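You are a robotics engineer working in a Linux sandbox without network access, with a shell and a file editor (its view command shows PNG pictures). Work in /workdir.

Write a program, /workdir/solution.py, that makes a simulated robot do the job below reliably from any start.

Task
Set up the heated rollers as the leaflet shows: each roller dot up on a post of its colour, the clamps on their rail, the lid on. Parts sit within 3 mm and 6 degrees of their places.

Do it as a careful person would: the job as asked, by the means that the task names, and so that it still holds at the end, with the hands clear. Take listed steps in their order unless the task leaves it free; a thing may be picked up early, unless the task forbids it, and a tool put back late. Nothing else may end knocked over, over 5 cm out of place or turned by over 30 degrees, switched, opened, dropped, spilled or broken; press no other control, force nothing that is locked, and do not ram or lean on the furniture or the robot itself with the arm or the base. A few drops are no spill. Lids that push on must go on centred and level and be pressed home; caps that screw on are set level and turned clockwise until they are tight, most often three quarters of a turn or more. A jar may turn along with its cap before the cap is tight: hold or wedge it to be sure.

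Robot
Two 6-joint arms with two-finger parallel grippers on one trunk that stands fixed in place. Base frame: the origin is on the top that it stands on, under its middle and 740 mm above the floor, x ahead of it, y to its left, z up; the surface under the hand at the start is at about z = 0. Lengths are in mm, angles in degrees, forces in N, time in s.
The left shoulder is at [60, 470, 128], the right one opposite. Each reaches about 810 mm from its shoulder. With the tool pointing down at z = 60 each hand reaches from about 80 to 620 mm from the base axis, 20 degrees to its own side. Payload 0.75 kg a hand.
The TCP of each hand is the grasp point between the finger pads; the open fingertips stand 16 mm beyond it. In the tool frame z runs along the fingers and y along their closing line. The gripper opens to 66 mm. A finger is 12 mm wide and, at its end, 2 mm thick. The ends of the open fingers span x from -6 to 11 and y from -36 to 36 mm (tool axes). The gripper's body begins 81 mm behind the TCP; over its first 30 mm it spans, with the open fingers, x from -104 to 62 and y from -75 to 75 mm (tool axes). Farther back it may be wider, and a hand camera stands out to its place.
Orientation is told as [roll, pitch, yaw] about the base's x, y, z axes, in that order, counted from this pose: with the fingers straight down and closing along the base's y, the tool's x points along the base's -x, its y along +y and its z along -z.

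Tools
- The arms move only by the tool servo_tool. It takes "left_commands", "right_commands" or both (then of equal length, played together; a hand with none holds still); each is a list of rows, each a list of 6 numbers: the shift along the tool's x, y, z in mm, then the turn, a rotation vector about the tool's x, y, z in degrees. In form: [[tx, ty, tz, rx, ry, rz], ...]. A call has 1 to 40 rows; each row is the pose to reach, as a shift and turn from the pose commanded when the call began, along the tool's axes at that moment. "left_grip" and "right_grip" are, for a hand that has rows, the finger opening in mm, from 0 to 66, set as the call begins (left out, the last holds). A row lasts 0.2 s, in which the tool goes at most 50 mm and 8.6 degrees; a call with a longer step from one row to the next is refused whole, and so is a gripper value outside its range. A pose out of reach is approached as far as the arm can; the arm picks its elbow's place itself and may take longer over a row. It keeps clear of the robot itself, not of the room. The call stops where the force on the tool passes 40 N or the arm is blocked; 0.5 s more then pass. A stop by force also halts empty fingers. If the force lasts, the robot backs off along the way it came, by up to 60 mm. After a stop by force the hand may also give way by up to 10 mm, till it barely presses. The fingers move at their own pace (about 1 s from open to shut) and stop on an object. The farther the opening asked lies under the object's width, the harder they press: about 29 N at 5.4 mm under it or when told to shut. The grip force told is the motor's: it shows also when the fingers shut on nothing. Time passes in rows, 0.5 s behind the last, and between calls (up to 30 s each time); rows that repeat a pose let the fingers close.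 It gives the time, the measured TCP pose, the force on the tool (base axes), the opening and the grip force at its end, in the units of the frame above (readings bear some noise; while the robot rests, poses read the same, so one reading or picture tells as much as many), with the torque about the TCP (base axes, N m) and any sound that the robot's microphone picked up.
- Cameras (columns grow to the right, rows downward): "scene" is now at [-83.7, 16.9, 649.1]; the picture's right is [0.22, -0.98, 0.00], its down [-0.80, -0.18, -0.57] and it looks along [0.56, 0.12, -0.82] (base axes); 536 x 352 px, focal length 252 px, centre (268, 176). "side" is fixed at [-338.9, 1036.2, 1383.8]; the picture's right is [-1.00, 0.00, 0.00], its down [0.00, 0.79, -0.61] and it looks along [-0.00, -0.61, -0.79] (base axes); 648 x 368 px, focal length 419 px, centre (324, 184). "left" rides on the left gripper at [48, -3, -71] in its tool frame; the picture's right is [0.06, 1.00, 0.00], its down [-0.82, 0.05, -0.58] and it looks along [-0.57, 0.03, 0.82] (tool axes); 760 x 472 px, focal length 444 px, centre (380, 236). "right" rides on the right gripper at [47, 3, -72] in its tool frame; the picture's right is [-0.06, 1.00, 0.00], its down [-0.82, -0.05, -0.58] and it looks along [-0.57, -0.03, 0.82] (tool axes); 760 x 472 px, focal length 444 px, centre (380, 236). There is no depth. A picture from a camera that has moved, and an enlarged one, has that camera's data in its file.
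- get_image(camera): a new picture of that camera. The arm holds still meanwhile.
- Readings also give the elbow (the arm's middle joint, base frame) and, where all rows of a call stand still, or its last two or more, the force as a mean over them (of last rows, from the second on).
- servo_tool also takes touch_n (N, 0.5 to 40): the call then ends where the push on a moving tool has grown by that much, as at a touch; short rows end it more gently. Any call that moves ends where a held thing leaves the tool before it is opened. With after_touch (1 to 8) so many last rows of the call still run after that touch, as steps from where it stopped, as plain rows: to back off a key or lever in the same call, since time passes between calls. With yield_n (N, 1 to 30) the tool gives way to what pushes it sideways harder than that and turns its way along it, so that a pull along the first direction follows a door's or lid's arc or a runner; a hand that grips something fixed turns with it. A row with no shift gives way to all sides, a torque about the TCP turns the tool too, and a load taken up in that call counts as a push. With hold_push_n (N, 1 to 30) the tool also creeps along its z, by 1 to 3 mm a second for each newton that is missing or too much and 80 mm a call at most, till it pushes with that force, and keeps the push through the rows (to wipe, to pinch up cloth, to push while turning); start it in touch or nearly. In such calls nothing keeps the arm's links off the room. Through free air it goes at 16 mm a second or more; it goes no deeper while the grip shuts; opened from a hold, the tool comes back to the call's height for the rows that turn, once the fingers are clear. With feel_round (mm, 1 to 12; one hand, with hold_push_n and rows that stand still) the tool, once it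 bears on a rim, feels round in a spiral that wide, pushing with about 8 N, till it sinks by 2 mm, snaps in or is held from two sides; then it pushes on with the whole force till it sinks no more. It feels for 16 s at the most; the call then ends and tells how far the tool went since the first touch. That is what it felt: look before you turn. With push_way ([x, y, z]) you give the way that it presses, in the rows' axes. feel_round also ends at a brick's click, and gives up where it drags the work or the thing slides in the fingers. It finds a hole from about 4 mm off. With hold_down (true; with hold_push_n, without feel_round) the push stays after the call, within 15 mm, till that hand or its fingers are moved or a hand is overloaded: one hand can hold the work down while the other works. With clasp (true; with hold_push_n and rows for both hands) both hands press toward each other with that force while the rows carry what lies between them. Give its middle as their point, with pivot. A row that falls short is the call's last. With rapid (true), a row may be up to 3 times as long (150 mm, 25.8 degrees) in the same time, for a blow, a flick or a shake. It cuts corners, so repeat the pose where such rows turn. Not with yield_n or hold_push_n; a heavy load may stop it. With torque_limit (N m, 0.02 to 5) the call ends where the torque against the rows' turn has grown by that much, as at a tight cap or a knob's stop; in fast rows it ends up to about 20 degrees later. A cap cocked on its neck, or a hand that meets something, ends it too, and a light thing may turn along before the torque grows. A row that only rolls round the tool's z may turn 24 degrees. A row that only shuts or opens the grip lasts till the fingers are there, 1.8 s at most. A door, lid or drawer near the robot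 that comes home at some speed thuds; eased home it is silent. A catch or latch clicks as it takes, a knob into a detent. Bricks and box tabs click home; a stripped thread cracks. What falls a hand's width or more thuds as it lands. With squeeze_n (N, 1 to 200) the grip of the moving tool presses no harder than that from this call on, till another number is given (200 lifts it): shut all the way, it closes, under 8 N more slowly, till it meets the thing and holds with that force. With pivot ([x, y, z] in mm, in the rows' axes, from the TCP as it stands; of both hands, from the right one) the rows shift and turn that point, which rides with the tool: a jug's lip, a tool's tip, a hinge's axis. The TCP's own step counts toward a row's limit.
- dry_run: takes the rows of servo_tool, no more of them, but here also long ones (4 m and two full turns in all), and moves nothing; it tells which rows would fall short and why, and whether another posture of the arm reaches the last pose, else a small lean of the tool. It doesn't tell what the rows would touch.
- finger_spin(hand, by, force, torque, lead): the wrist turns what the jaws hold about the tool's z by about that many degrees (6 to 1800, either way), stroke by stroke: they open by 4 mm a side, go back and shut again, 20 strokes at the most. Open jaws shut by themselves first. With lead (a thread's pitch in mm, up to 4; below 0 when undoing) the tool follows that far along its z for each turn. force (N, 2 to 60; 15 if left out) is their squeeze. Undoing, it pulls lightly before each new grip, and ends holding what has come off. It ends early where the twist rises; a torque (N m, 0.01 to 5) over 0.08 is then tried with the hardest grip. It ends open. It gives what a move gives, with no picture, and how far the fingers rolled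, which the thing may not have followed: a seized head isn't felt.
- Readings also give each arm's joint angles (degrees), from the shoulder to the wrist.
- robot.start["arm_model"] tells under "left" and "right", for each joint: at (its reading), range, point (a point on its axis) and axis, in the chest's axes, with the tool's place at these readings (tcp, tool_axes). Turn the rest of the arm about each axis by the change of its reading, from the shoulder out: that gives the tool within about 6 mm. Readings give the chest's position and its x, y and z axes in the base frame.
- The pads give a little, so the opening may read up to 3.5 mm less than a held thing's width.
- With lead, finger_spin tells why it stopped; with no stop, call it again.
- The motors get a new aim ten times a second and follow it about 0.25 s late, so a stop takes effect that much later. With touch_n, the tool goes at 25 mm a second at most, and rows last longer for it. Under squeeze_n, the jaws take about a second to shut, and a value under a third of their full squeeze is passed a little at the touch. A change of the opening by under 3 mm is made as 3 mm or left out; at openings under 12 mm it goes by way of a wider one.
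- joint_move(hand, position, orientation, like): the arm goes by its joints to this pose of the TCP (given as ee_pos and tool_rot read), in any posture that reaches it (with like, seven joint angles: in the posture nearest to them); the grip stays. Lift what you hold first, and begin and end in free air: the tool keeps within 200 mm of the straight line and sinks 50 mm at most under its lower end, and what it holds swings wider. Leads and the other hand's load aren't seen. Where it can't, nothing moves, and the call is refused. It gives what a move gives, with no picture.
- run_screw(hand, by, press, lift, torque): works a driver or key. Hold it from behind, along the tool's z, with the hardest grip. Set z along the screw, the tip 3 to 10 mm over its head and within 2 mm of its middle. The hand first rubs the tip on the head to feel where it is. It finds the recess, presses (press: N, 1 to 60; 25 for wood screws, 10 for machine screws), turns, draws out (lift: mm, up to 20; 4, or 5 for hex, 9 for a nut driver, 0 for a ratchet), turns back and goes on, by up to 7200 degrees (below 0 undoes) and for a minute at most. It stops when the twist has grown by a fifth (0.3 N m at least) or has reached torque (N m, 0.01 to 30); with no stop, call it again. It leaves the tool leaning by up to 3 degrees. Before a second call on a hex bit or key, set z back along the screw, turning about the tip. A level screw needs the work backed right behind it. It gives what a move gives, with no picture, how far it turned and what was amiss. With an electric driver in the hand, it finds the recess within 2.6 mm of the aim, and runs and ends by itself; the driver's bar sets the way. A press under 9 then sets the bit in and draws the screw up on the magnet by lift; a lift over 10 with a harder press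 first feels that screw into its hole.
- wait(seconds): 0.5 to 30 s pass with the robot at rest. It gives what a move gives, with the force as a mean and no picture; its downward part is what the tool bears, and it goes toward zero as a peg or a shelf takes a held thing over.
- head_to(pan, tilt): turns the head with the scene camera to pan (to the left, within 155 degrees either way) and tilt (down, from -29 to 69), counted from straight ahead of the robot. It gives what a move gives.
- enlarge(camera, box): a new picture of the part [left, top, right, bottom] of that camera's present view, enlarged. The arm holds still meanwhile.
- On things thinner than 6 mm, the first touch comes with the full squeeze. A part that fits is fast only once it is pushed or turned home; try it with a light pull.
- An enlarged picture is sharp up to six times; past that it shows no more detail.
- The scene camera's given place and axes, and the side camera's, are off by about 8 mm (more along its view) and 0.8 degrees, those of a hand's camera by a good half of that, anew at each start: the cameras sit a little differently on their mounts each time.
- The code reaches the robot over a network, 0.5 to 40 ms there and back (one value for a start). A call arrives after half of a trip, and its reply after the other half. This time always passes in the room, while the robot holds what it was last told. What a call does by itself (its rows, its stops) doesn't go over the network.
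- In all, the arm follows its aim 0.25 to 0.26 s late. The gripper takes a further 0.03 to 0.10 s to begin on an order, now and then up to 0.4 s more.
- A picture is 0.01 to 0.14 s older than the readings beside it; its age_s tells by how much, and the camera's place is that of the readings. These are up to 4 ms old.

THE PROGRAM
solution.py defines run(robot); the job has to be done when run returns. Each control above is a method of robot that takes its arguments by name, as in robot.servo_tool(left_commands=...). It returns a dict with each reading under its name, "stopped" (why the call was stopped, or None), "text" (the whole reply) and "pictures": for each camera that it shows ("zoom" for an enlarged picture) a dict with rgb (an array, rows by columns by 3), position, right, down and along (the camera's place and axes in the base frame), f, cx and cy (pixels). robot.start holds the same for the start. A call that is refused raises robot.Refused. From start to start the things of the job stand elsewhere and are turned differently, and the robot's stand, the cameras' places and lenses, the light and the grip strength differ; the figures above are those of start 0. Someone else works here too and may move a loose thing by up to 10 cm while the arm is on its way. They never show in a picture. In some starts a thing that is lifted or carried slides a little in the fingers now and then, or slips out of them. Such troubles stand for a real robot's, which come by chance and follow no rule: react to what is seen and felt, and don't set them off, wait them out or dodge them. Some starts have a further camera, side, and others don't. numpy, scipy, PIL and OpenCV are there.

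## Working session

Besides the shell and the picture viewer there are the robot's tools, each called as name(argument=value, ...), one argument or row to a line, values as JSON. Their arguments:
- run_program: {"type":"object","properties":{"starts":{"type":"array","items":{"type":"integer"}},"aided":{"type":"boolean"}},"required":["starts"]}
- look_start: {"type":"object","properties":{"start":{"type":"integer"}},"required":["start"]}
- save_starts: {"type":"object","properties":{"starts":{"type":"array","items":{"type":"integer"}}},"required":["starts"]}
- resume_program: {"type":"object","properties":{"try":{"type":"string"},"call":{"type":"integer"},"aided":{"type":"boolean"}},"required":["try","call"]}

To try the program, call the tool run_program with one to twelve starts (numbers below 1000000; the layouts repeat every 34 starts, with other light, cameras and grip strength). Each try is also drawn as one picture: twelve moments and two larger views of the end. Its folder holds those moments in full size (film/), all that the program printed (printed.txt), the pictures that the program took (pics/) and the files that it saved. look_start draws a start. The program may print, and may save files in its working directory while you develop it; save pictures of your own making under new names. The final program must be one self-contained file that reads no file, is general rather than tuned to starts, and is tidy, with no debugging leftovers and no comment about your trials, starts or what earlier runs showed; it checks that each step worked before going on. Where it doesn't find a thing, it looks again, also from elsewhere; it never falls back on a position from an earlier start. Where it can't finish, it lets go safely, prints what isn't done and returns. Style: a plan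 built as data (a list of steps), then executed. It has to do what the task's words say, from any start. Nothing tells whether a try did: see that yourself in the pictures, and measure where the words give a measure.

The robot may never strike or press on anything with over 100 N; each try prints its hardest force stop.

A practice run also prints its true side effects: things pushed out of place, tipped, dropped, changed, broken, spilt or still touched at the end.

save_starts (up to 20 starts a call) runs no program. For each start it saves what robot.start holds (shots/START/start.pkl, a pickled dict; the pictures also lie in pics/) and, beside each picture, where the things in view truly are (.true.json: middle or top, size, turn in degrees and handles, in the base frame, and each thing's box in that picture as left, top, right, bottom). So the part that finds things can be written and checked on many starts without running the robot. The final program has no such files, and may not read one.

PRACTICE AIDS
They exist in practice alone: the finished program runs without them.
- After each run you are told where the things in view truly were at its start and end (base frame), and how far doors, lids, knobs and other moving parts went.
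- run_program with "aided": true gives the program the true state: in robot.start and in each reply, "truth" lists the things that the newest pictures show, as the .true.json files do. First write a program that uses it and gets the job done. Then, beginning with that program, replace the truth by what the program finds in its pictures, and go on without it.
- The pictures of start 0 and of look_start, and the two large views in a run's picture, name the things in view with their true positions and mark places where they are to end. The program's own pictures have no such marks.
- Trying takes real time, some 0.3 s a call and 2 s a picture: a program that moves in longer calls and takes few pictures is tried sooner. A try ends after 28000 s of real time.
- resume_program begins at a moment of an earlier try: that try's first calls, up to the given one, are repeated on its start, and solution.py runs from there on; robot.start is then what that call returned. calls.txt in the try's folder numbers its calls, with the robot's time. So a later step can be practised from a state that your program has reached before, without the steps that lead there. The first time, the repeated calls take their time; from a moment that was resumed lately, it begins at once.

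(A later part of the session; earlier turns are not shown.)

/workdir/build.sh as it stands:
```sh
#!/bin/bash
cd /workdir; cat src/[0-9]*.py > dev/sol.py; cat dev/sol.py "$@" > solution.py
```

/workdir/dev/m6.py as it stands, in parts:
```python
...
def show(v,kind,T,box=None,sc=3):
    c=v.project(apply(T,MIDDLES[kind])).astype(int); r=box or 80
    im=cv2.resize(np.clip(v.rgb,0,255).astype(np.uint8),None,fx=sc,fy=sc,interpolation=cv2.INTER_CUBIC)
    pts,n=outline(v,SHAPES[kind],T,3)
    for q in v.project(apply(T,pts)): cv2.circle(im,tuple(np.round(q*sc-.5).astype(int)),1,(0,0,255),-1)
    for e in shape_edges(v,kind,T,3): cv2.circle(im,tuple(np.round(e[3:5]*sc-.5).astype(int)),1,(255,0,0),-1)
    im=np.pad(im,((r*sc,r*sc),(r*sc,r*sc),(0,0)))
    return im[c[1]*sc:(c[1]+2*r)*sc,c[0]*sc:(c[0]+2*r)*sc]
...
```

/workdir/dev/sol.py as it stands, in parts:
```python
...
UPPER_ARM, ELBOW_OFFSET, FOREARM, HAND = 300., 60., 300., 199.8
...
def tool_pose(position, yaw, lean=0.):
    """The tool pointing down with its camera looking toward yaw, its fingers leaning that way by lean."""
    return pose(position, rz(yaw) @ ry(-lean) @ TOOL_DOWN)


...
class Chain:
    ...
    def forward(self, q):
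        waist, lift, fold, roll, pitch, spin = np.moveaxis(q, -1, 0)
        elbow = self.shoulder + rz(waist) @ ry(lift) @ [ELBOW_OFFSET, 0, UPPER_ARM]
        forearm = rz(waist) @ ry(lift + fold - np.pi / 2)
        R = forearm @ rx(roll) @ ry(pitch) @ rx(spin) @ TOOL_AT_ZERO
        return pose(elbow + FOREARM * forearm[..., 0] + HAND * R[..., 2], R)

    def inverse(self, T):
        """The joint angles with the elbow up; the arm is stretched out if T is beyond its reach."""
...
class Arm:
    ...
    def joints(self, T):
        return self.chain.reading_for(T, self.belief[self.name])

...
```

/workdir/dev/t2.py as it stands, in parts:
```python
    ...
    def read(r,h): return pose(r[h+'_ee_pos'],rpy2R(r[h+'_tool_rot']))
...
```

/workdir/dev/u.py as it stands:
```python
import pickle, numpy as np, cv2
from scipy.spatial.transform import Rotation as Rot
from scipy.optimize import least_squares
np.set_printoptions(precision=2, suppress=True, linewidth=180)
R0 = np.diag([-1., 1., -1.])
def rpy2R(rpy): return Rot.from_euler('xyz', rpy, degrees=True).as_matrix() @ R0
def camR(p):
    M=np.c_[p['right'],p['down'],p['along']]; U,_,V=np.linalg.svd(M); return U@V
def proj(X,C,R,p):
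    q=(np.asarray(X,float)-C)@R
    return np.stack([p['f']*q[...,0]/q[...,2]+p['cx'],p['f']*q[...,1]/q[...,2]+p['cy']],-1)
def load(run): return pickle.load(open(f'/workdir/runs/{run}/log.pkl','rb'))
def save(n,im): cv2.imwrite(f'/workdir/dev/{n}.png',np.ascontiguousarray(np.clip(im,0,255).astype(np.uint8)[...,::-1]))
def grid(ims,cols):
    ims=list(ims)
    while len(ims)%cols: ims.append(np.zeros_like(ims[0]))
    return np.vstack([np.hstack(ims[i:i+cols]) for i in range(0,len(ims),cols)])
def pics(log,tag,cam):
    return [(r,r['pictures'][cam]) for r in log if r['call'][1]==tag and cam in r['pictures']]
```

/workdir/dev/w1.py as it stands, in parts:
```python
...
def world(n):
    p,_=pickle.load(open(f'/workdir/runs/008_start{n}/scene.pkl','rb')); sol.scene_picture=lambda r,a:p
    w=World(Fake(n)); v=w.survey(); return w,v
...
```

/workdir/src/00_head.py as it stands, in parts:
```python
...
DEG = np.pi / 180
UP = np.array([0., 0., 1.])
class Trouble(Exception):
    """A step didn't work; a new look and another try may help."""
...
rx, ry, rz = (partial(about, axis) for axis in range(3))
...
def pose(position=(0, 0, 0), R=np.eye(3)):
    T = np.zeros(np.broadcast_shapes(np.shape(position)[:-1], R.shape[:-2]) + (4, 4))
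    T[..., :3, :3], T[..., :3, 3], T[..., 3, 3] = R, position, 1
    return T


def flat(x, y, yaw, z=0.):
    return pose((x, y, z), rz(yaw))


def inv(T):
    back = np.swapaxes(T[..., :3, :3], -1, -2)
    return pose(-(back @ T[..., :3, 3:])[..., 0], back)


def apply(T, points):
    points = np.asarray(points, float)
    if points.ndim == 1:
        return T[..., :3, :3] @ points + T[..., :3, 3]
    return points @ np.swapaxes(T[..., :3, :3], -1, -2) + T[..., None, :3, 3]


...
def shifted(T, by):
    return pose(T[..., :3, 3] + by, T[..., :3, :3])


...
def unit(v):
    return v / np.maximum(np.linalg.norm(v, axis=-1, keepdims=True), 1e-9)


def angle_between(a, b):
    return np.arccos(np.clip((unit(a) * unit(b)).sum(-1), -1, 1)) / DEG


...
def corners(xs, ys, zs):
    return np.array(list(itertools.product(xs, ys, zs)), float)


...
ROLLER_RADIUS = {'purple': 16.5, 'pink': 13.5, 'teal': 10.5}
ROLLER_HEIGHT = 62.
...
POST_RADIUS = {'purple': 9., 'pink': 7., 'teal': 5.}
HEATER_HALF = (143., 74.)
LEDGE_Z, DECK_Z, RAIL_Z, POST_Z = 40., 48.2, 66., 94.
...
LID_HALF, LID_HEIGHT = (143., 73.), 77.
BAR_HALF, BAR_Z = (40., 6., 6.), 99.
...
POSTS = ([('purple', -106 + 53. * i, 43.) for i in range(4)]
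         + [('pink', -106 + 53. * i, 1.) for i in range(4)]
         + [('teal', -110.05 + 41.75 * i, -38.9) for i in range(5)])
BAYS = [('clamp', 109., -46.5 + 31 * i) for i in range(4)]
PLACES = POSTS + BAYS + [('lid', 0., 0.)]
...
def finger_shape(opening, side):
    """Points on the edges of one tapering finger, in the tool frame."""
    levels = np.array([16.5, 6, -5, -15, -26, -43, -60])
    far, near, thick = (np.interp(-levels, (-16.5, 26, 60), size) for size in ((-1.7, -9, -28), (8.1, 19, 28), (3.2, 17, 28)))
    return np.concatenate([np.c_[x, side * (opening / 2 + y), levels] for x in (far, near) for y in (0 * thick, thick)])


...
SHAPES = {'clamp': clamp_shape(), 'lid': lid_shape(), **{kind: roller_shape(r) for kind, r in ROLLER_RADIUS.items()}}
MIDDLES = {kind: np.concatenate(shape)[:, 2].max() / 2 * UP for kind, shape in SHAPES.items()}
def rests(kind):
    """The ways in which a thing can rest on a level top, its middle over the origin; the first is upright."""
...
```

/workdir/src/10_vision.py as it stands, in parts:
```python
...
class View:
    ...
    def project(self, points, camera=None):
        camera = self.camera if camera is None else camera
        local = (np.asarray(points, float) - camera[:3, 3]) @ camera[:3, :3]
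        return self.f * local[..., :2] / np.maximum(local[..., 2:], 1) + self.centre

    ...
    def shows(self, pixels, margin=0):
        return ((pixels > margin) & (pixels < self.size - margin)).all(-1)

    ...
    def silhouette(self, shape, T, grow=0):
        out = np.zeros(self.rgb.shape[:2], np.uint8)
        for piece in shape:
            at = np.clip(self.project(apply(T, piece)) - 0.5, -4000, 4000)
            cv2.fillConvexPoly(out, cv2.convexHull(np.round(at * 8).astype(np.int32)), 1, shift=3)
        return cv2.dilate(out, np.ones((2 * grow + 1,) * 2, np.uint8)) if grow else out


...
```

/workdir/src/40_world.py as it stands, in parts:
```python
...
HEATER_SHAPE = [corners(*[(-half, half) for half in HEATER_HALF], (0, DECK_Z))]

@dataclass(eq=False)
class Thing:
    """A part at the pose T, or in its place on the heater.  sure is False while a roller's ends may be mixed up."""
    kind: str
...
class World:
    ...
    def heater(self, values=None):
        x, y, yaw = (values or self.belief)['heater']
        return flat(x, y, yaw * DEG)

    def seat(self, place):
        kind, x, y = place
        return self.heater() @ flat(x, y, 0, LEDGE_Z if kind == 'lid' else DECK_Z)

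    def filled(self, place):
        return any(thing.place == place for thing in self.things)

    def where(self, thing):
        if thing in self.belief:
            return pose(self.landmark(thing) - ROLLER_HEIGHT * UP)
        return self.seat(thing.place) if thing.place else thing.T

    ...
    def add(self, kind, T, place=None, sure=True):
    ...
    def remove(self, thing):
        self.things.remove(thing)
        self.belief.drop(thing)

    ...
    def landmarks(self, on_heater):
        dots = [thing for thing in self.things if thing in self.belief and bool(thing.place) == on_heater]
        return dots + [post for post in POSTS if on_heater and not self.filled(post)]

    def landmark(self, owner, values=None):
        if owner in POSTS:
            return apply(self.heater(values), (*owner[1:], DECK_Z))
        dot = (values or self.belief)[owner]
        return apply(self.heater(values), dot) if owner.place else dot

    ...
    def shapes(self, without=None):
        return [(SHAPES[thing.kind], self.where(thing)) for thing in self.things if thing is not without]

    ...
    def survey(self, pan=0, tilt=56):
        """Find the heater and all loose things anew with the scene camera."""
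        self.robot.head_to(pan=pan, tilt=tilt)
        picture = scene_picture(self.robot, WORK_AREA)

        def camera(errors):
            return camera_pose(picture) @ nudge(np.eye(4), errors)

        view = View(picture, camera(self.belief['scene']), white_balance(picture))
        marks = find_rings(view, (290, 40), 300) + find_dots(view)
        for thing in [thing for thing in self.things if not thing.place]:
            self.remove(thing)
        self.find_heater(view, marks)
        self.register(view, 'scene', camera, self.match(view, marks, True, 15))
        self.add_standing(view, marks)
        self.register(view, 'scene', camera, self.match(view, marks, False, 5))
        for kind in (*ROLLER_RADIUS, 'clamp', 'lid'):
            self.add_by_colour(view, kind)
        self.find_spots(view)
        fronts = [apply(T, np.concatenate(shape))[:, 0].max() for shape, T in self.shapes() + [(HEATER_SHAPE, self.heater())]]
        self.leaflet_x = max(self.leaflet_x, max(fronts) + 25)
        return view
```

View /workdir/dev/g.png

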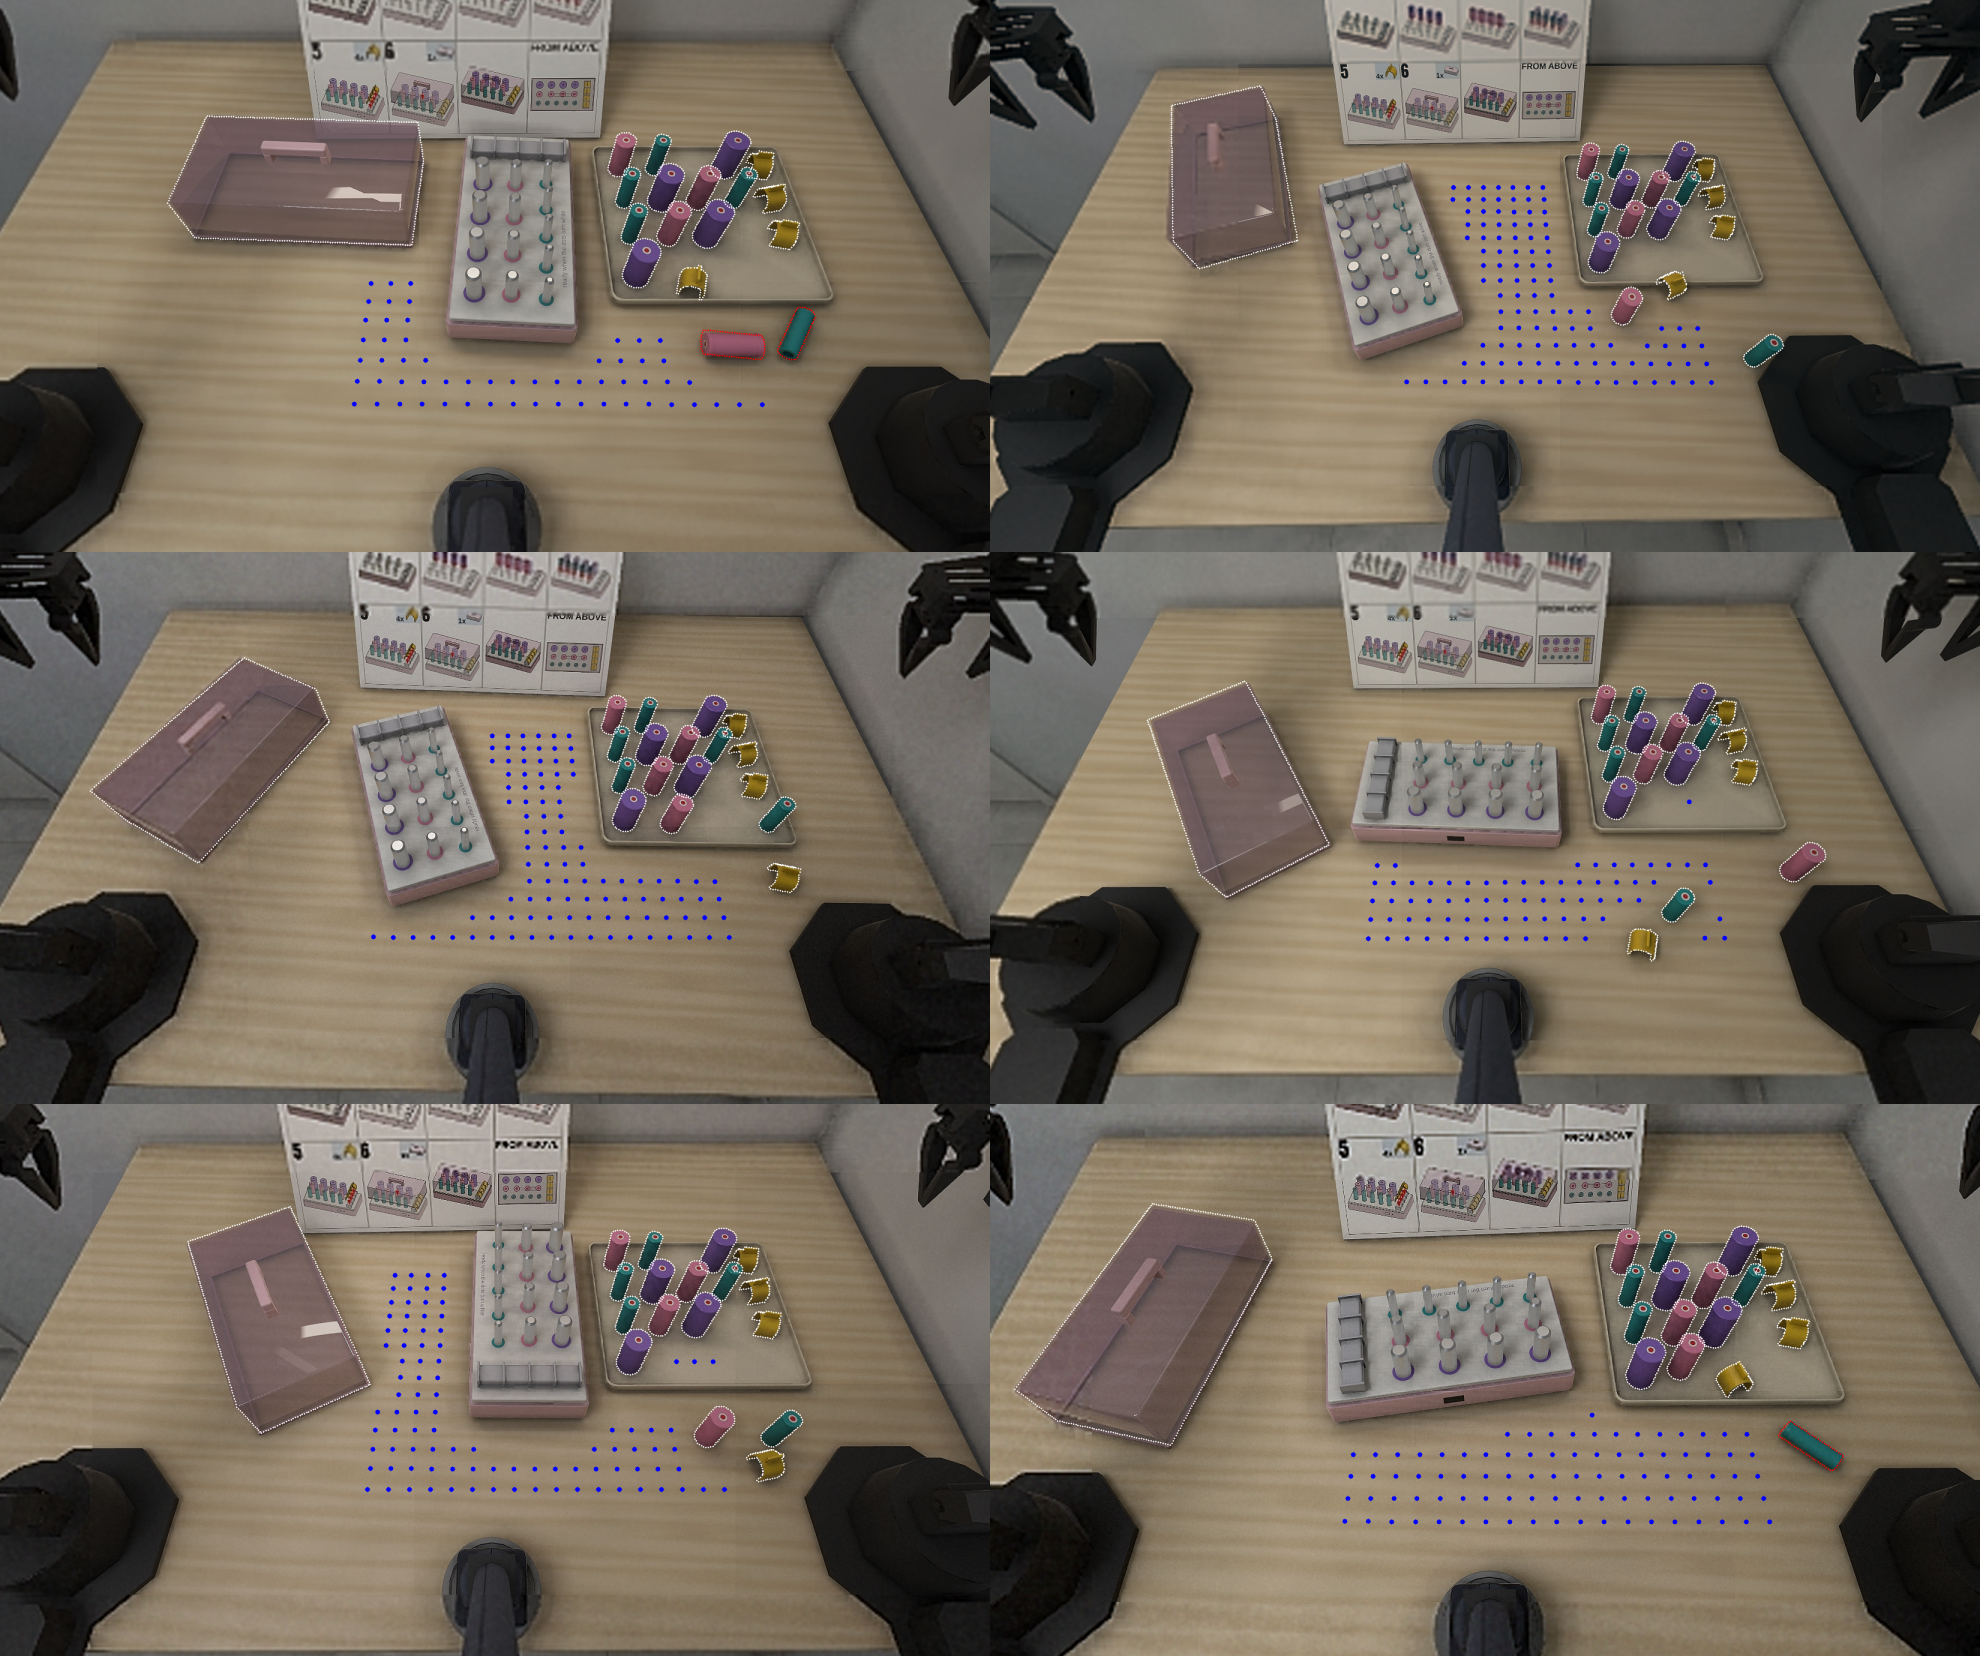

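```bash
cd /workdir && python - <<'EOF'
def sub(path, old, new, count=1):
    s=open(path).read(); assert old in s, (path, old); open(path,'w').write(s.replace(old,new,count))
p='/workdir/src/40_world.py'
sub(p,'''        fronts = [apply(T, np.concatenate(shape))[:, 0].max() for shape, T in self.shapes() + [(HEATER_SHAPE, self.heater())]]
        self.leaflet_x = max(self.leaflet_x, max(fronts) + 25)
        return view
''','''        self.leaflet_x = max(self.leaflet_x, apply(self.heater(), HEATER_SHAPE[0])[:, 0].max() + 20)
        return view

    def solids(self, without=None):
        """All that a hand keeps clear of, as upright boxes with round corners: (middle, half size, radius)."""
        def post(T, radius, low, high):
            return T @ pose((low + high) / 2 * UP), (radius, radius, (high - low) / 2), radius

        solids = [(pose((300, 0, -100)), (900, 900, 100), 0),
                  (pose((self.leaflet_x, -30, 0), ry(17 * DEG)) @ pose((50, 0, 100)), (50, 280, 200), 0),
                  post(np.eye(4), 38, 0, 700), post(np.eye(4), 58, 0, 45)]
        solids += [post(flat(*arm.chain.shoulder[:2], 0), radius, 0, high) for arm in self.arms
                   for radius, high in ((106, 22), (68, 80), (55, 165))]
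        if 'heater' in self.belief:
            solids += [(self.heater() @ pose(DECK_Z / 2 * UP), (*HEATER_HALF, DECK_Z / 2), 0),
                       (self.heater() @ pose((BAYS[0][1], 0, RAIL_Z - 9)), (14, 64, 9), 0)]
            solids += [post(self.seat(place), POST_RADIUS[place[0]], 0, POST_Z - DECK_Z)
                       for place in POSTS if not self.filled(place)]
        for thing in self.things:
            if thing is not without:
                T = self.where(thing)
                if thing.kind in ROLLER_RADIUS:
                    solids.append(post(T, ROLLER_RADIUS[thing.kind], 0, ROLLER_HEIGHT))
                else:
                    solids += [(T @ pose(middle * UP), half, 0) for middle, half in BOXES[thing.kind]]
        return solids
''')
sub(p,'''

@dataclass(eq=False)''','''BOXES = {'clamp': [(12.5, (14.5, 13, 12.5)), (32, (1.5, 10, 6))],
         'lid': [(LID_HEIGHT / 2, (*LID_HALF, LID_HEIGHT / 2)), (BAR_Z - 8, (*BAR_HALF[:2], 14))]}


@dataclass(eq=False)''')
EOF
cat > src/50_plan.py <<'EOF'


# ---------------------------------------------------------------- grasps, routes and viewpoints

LIFT = 80.
RELAY_COST = 7.
GAP = 6.  # between an open finger and the thing

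# The gripper behind its fingers as balls: x, y, z in the tool frame and the radius.
BODY = np.array([(x, y, -98, 22) for x in (-10, 10) for y in (-58, -20, 20, 58)]
                + [(54, 0, -80, 15), (-80, -8, -120, 31), (-80, 8, -120, 31), (-40, 0, -120, 31),
                   (0, 0, -150, 42), (0, 0, -200, 52)], float)


@dataclass
class Grasp:
    """A way to hold a thing: the tool's pose in the thing's frame, the width between the pads, and a rating."""
    G: np.ndarray
    width: float
    cost: float = 0.


@dataclass
class Held:
    kind: str
    grasp: Grasp


def grasps(kind):
    def grasp(height, yaw, lean, width, cost=0., pad=10., frame=np.eye(4)):
        return Grasp(frame @ tool_pose(height * UP, yaw * DEG, lean * DEG) @ pose((-2.8, 0, -pad)), width,
                     cost + (lean / 35) ** 2)

    if kind == 'lid':
        return [grasp(BAR_Z, 0, lean, 2 * BAR_HALF[1], pad=7.) for lean in range(-25, 56, 5)]
    if kind == 'clamp':
        return ([grasp(29 + 5 * abs(np.sin(lean * DEG)), 90, lean, 3., pad=16.5) for lean in range(-50, 51, 10)]
                + [grasp(20, 0, 0, 26., 4., frame=pose(MIDDLES[kind], ry(roll * DEG)) @ pose(-MIDDLES[kind]))
                   for roll in (-65, -50, 50, 65)])
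    ends = (np.eye(4), pose(ROLLER_HEIGHT * UP, ry(np.pi)))
    return [grasp(ROLLER_HEIGHT - depth, 0, lean, 2 * ROLLER_RADIUS[kind], (depth - 13) / 10, frame=end)
            for end in ends for depth in (13, 26) for lean in (-60, -45, -30, -15, 0, 10, 20, 30, 40, 50, 60, 70)]


def alike_turns(kind):
    """The turns that leave a thing as it was."""
    return pose(R=rz(np.arange(0, 360, 15 if kind in ROLLER_RADIUS else 180) * DEG))


def hand_balls(opening):
    fingers = np.concatenate([finger_shape(opening, side) for side in (1, -1)])
    return np.r_[np.c_[fingers, np.zeros(len(fingers))], BODY]


def load_points(held):
    """Points all over a held thing, in the tool frame."""
    box = np.concatenate(SHAPES[held.kind])
    low, high = box.min(0), box.max(0)
    points = corners(*[np.linspace(a, b, int((b - a) / 22) + 2) for a, b in zip(low[:2], high[:2])], (0, high[2] / 2))
    return apply(inv(held.grasp.G), points)


def clearance(tools, balls, solids):
    """For each tool pose, the least distance from the balls that ride on the tool to the solids."""
    points = apply(tools, balls[:, :3]).astype(np.float32)
    least = np.full(len(tools), 60.)
    reach = np.linalg.norm(balls[:, :3], axis=1).max() + 60
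    for T, half, radius in solids:
        back = inv(T).astype(np.float32)
        near = np.flatnonzero((np.abs(apply(back, tools[:, :3, 3])) < np.add(half, reach)).all(1))
        out = np.abs(points[near] @ back[:3, :3].T + back[:3, 3]) - np.float32([half[0] - radius, half[1] - radius, half[2]])
        side = np.hypot(np.maximum(out[..., 0], 0), np.maximum(out[..., 1], 0)) - radius
        side += np.minimum(np.maximum(out[..., 0], out[..., 1]), 0)
        gap = np.hypot(np.maximum(side, 0), np.maximum(out[..., 2], 0)) + np.minimum(np.maximum(side, out[..., 2]), 0)
        least[near] = np.minimum(least[near], (gap - balls[:, 3]).min(1, initial=60))
    return least


def strain(arm, tools):
    """How awkward these tool poses are for an arm; infinite where it can't take them."""
    q = arm.joints(tools) / DEG
    waist, lift, fold, roll, pitch, spin = np.moveaxis(q, -1, 0)
    margin = np.minimum(q - arm.limits[:, 0] / DEG, arm.limits[:, 1] / DEG - q).min(-1)
    elbow_out = arm.side * UPPER_ARM * np.sin(lift * DEG) * np.sin(waist * DEG)
    possible = (margin > 4) & (fold > 32) & (pitch > 14) & (elbow_out < 70) & (np.abs(roll) < 120) & (np.abs(waist) < 125)
    cost = ((np.maximum(55 - fold, 0) / 20) ** 2 + (np.maximum(14 - margin, 0) / 10) ** 2
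            + (np.maximum(30 - pitch, 0) / 15) ** 2 + (roll / 70) ** 2 + (spin / 130) ** 2)
    return np.where(possible, cost, np.inf)


def crowding(cost, tools, balls, solids, wanted, least):
    """The cost of tool poses, raised where their clearance is under the wanted one, infinite under the least."""
    possible = np.isfinite(cost)
    room = clearance(tools[possible], balls, solids)
    cost = cost.copy()
    cost[possible] += np.where(room < least, np.inf, 5 * (np.maximum(wanted - room, 0) / (wanted - least)) ** 2)
    return cost


class Planner:
    """Chooses which hand takes which part how, by way of the table where no one grasp suits both ends."""

    def __init__(self, world):
        self.world, self.failures = world, []

    def holds(self, arm, kind, poses, grasp, solids):
        """For things at these poses, the least cost of a grasp and the tool's pose for it."""
        tools = poses[:, None] @ alike_turns(kind) @ grasp.G
        roll = np.arcsin(np.abs(tools[..., 2, 1]).clip(0, 1)) / DEG
        steep = (tools[..., 2, 2] < -0.3) & (roll < 32)
        cost = np.full(tools.shape[:2], np.inf)
        if steep.any():
            cost[steep] = (strain(arm, tools[steep]) + strain(arm, shifted(tools[steep], LIFT * UP)) / 3
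                           + (roll[steep] / 10) ** 2 + 4 * (1 + tools[steep][:, 2, 2]))
            for failed in self.failures:
                cost += 3 * ((np.linalg.norm(tools[..., :3, 3] - failed[:3, 3], axis=-1) < 20)
                             & ((tools[..., :3, :3] * failed[:3, :3]).sum((-1, -2)) > 2.88))
            cost = crowding(cost, tools, hand_balls(grasp.width + 2 * GAP), solids, 7., -1.5)
        return cost.min(1), tools[np.arange(len(poses)), cost.argmin(1)]

    def stops(self, kind, solids):
        """Poses on bare spots of the table that are clear of everything, spread out."""
        spots = np.array(self.world.spots).reshape(-1, 3)
        spots = spots[clearance(pose(spots + 55 * UP), np.array([[0, 0, 0, 0], [0, 0, -5., 0]]), solids) > 44]
        chosen = []
        for spot in sorted(spots, key=lambda spot: abs(spot[1]) + abs(spot[0] - 200) / 3):
            if len(chosen) < 12 and all(np.linalg.norm(spot - other) > 45 for other in chosen):
                chosen.append(spot)
        upright, other = rests(kind)[:2]
        turns = [pose(R=rz(yaw * DEG)) for yaw in range(0, 360, 30)]
        ways = [upright] + [T @ other for T in turns] if kind in ROLLER_RADIUS else [T @ upright for T in turns[:6]]
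        return np.array([shifted(T, spot) for spot in chosen for T in ways]).reshape(-1, 4, 4)

    def routes(self, place, solids, relays):
        """Where a part may be put next, and the cost that remains from each of those poses to the place."""
        kind = place[0]
        goals = self.world.seat(place)[None]
        if not relays or kind == 'lid':
            return goals, np.zeros(1), self.table(kind, goals, solids)
        goals = np.r_[goals, self.stops(kind, solids)]
        table = self.table(kind, goals, solids)
        remaining = np.r_[0, np.full(len(goals) - 1, np.inf)]
        for _ in range(3):
            onward = (table + remaining).min(1, keepdims=True)
            remaining[1:] = (table + onward).min(0)[1:] + RELAY_COST + 3 * (goals[1:, 2, 2] < 0.9)
        return goals, remaining, table

    def ways(self, kind):
        return [(arm, grasp) for arm in self.world.arms for grasp in grasps(kind)]

    def table(self, kind, poses, solids):
        return np.array([self.holds(arm, kind, poses, grasp, solids)[0] + grasp.cost / 2 for arm, grasp in self.ways(kind)])

    def choose_pick(self, place, things):
        """The thing, arm, grasp and tool pose with which the way to the place begins."""
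        kind = place[0]
        ways = self.ways(kind)
        starts = np.array([self.table(kind, self.world.where(thing)[None], self.world.solids(thing))[:, 0] for thing in things])
        for relays in (False, True):
            _, remaining, table = self.routes(place, self.world.solids(things[0] if len(things) == 1 else None), relays)
            total = starts + (table + remaining).min(1)
            if total.min() < RELAY_COST + 3:
                break
        if not np.isfinite(total.min()):
            raise Trouble(f'no way is free from a {kind} part to its place')
        i, k = np.unravel_index(total.argmin(), total.shape)
        (arm, grasp), thing = ways[k], things[i]
        return thing, arm, grasp, self.holds(arm, kind, self.world.where(thing)[None], grasp, self.world.solids(thing))[1][0]

    def choose_put(self, arm, place):
        """The pose to which the held part goes next, whether that is its place, and the tool's pose there."""
        solids = self.world.solids()
        for relays in (False, True):
            goals, remaining, _ = self.routes(place, solids, relays)
            cost, tools = self.holds(arm, place[0], goals, arm.held.grasp, solids)
            total = cost + remaining
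            if total.min() < RELAY_COST + 2:
                break
        if not np.isfinite(total.min()):
            raise Trouble(f'no way is free for the {place[0]} part in the hand')
        return total.argmin() == 0, tools[total.argmin()]

    def balls(self, arm, opening=None):
        balls = hand_balls(arm.opening if opening is None else opening)
        return np.r_[balls, np.pad(load_points(arm.held), ((0, 0), (0, 1)))] if arm.held else balls

    def sight(self, arm, tools, points, opening=None):
        """For each tool pose, how many of the points its camera would show."""
        fingers = [finger_shape(arm.opening if opening is None else opening, side) for side in (1, -1)]
        hidden = arm.lens.silhouette(fingers, np.eye(4), 12)
        if arm.held:
            hidden |= arm.lens.silhouette(SHAPES[arm.held.kind], inv(arm.held.grasp.G), 12)
        pixels = arm.lens.project(apply(inv(tools), points))
        column, row = np.moveaxis(np.clip(pixels, 0, arm.lens.size - 1).astype(int), -1, 0)
        return (arm.lens.shows(pixels, 30) & (hidden[row, column] == 0)).sum(-1)

    def viewpoint(self, arm, tool, points, needed, opening=None):
        """A pose near a working pose that shows so many of the points, with a free way over to above it."""
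        offsets = corners((-70, -35, 0, 25, 50, 80, 115), (-35, 0, 35), (50, 65, 80, 100, 125, 150))
        toward_camera = unit(np.cross(tool[:3, 1], -UP))
        tools = shifted(tool, offsets @ np.array([toward_camera, np.cross(UP, toward_camera), UP]))
        cost = (strain(arm, tools) + np.linalg.norm(offsets * (1.2, 2, 1), axis=1) / 40
                + 12 * (1 - np.minimum(self.sight(arm, tools, points, opening) / needed, 1)) ** 1.5)
        balls, solids = self.balls(arm, opening), self.world.solids()
        cost = crowding(cost, tools, balls, solids, 22., 8.)
        if not np.isfinite(cost.min()):
            raise Trouble('there is no room to look at the work')
        return tools[cost.argmin()]

    def vantage(self, arm, point, distances, rating):
        """A pose from which the camera looks at a point; rating adds its own cost to each candidate."""
        yaw, lean, distance = corners(np.arange(0, 360, 15) * DEG, np.arange(-30, 61, 10) * DEG, distances).T
        tools = tool_pose(np.zeros((len(yaw), 3)), yaw, lean)
        ahead = arm.mount[:3, 3] + distance[:, None] * [-np.sin(18 * DEG), 0, np.cos(18 * DEG)]
        tools = shifted(tools, point - (tools[:, :3, :3] @ ahead[..., None])[..., 0])
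        cost = crowding(strain(arm, tools) + rating(tools), tools, self.balls(arm), self.world.solids(), 55., 35.)
        if not np.isfinite(cost.min()):
            raise Trouble('there is no room to look from')
        return tools[cost.argmin()]

    def path(self, arm, goal):
        """A joint path to a tool pose, raised on the way as far as needed to keep clear."""
        part = np.linspace(0, 1, 41)[:, None]
        balls, solids = self.balls(arm), self.world.solids()
        start, end = arm.q, arm.joints(goal)
        best, best_score = None, -np.inf
        for height, wait in itertools.product((0, 25, 50, 90, 140), (0, 0.15)):
            path = start + np.clip((part - wait) / (1 - 2 * wait), 0, 1) * (end - start)
            raised = shifted(arm.chain.forward(path), height * np.minimum(np.minimum(part, 1 - part) / 0.2, 1) * UP)
            path[:, :3] = arm.chain.inverse(raised)[:, :3]
            tools = arm.tool(path)
            room = clearance(tools, balls, solids)
            from_ends = np.linalg.norm(tools[:, None, :3, 3] - tools[[0, -1], :3, 3], axis=-1)
            wanted = np.minimum((room[[0, -1]] - 2 + from_ends / 6).min(1), 28)
            elbow_out = arm.side * UPPER_ARM * np.sin(path[:, 1]) * np.sin(path[:, 0])
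            score = min((room - wanted).min(), 0) - max(elbow_out.max() - 80, 0) - height / 40 - wait
            if score > best_score and path[:, 2].min() > 24 * DEG or best is None:
                best, best_score = path, score
        return best
EOF
./build.sh; cat > dev/w2.py <<'EOF'
from w1 import *
def desc(arm,T):
    return '%s q%s lean%.0f'%(arm.name[0],np.round(arm.joints(T)/DEG).astype(int),angle_between(T[:3,2],-UP))
for n in map(int,sys.argv[1:]):
    w,v=world(n); P=Planner(w); t00=time.time(); out=[]
    for place in PLACES:
        kind=place[0]; line=kind[:2]
        for hop in range(4):
            t0=time.time()
            try:
                th,arm,g,tool=P.choose_pick(place,[t for t in w.things if t.kind==kind and not t.place])
                vp=P.viewpoint(arm,tool,apply(w.where(th),MIDDLES[kind]*2)[None],1,g.width+12)
                w.remove(th); arm.held=Held(kind,g); arm.opening=g.width
                home,t2=P.choose_put(arm,place)
                vp2=P.viewpoint(arm,t2,np.array([w.landmark(o) for o in w.landmarks(True)]),5); 
                s=P.sight(arm,vp2[None],np.array([w.landmark(o) for o in w.landmarks(True)]))[0]
                arm.held=None
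            except Trouble as e: line+=' '+str(e); arm.held=None; break
            T=t2@inv(g.G); w.add(kind,T,place if home else None)
            line+=' %s%.0f>%.0f'%(arm.name[0],angle_between(tool[:3,2],-UP),angle_between(t2[:3,2],-UP))+('(%d,%d)'%tuple(T[:2,3]) if not home else '/%d'%s)
            if home: break
        out.append(line)
    print(n,'%.0fs'%(time.time()-t00),' | '.join(out))
EOF
cd dev && python w2.py 3 4 5 9 13 15 18
```

```text
3 12s pu r0>0/5 | pu r10>10/5 | pu r10>10/5 | pu r20>20/4 | pi r0>0/6 | pi r0>0/5 | pi r0>0/5 | pi r30>60/5 | te r0>0/5 | te r0>0/6 | te r0>0/5 | te r0>0/5 | te r50>40/5 | cl r0>0/4 | cl r10>10/5 | cl r20>20/4 | cl r30>30/5 | li l25>25/0
4 19s pu r30>30/5 | pu l40>40/5 | pu r45>45/5 | pu r0>0(210,-25) l0>0/5 | pi r20>20/6 | pi r30>30/5 | pi l40>40/5 | pi r45>45/4 | te r10>10/5 | te r20>20/5 | te r30>30/5 | te r30>30/5 | te r45>45/5 | cl r0>0(135,0) l0>0/5 | cl r0>0(135,0) l0>0/5 | cl r0>0(135,0) l0>0/5 | cl r0>0(135,0) l0>0/5 | li l0>0/0
5 14s pu r20>20/5 | pu r30>30/6 | pu r45>45/4 | pu r45>45/4 | pi r10>10/5 | pi r20>20/5 | pi r30>30/5 | pi r40>40/4 | te r10>10/5 | te r10>10/5 | te r20>20/4 | te r20>20/4 | te r30>30/5 | cl r0>0(135,0) l0>0/5 | cl r0>0(135,0) l0>0/5 | cl r0>0(135,0) l0>0/5 | cl r30>30(160,-50) l0>0/5 | li l0>0/0
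9 14s pu r0>0/5 | pu r0>0/5 | pu r10>10/5 | pu r20>20/5 | pi r0>0/6 | pi r0>0/7 | pi r20>20/6 | pi r30>30/5 | te r0>0/7 | te r10>10/5 | te r10>10/6 | te r20>20/5 | te r30>30/5 | cl r0>0(135,0) l0>0/5 | cl r0>0(135,0) l0>0/5 | cl r0>0(135,0) l0>0/5 | cl r0>0(135,0) l0>0/5 | li l5>5/0
13 11s pu r10>10/5 | pu r0>0/5 | pu r0>0/5 | pu r0>0/5 | pi r20>20/7 | pi r10>10/5 | pi r0>0/5 | pi r15>15/5 | te r20>20/5 | te r20>20/5 | te r10>10/5 | te r10>10/5 | te r20>20/5 | cl r0>0/5 | cl r0>0/5 | cl r0>0/6 | cl r30>30/2 | li l40>40/0
15 14s pu r0>0/5 | pu r0>0/5 | pu r10>10/5 | pu r20>20/5 | pi r0>0/6 | pi r10>10/5 | pi r20>20/6 | pi r30>30/6 | te r0>0/7 | te r10>10/5 | te r20>20/5 | te r30>30/5 | te r50>40/6 | cl r0>0(135,0) l0>0/5 | cl r0>0(135,0) l0>0/5 | cl r0>0(135,0) l0>0/5 | cl r0>0(135,0) l0>0/5 | li l5>5/0
18 11s pu r0>0/5 | pu r0>0/5 | pu r10>10/6 | pu r10>10/5 | pi r10>10/5 | pi r10>10/7 | pi r20>20/6 | pi r20>20/5 | te r10>10/5 | te r20>20/6 | te r20>20/8 | te r30>30/5 | te r30>30/6 | cl r40>40/2 | cl r40>40/1 | cl r30>30/3 | cl r20>20/3 | li l0>0/0
```

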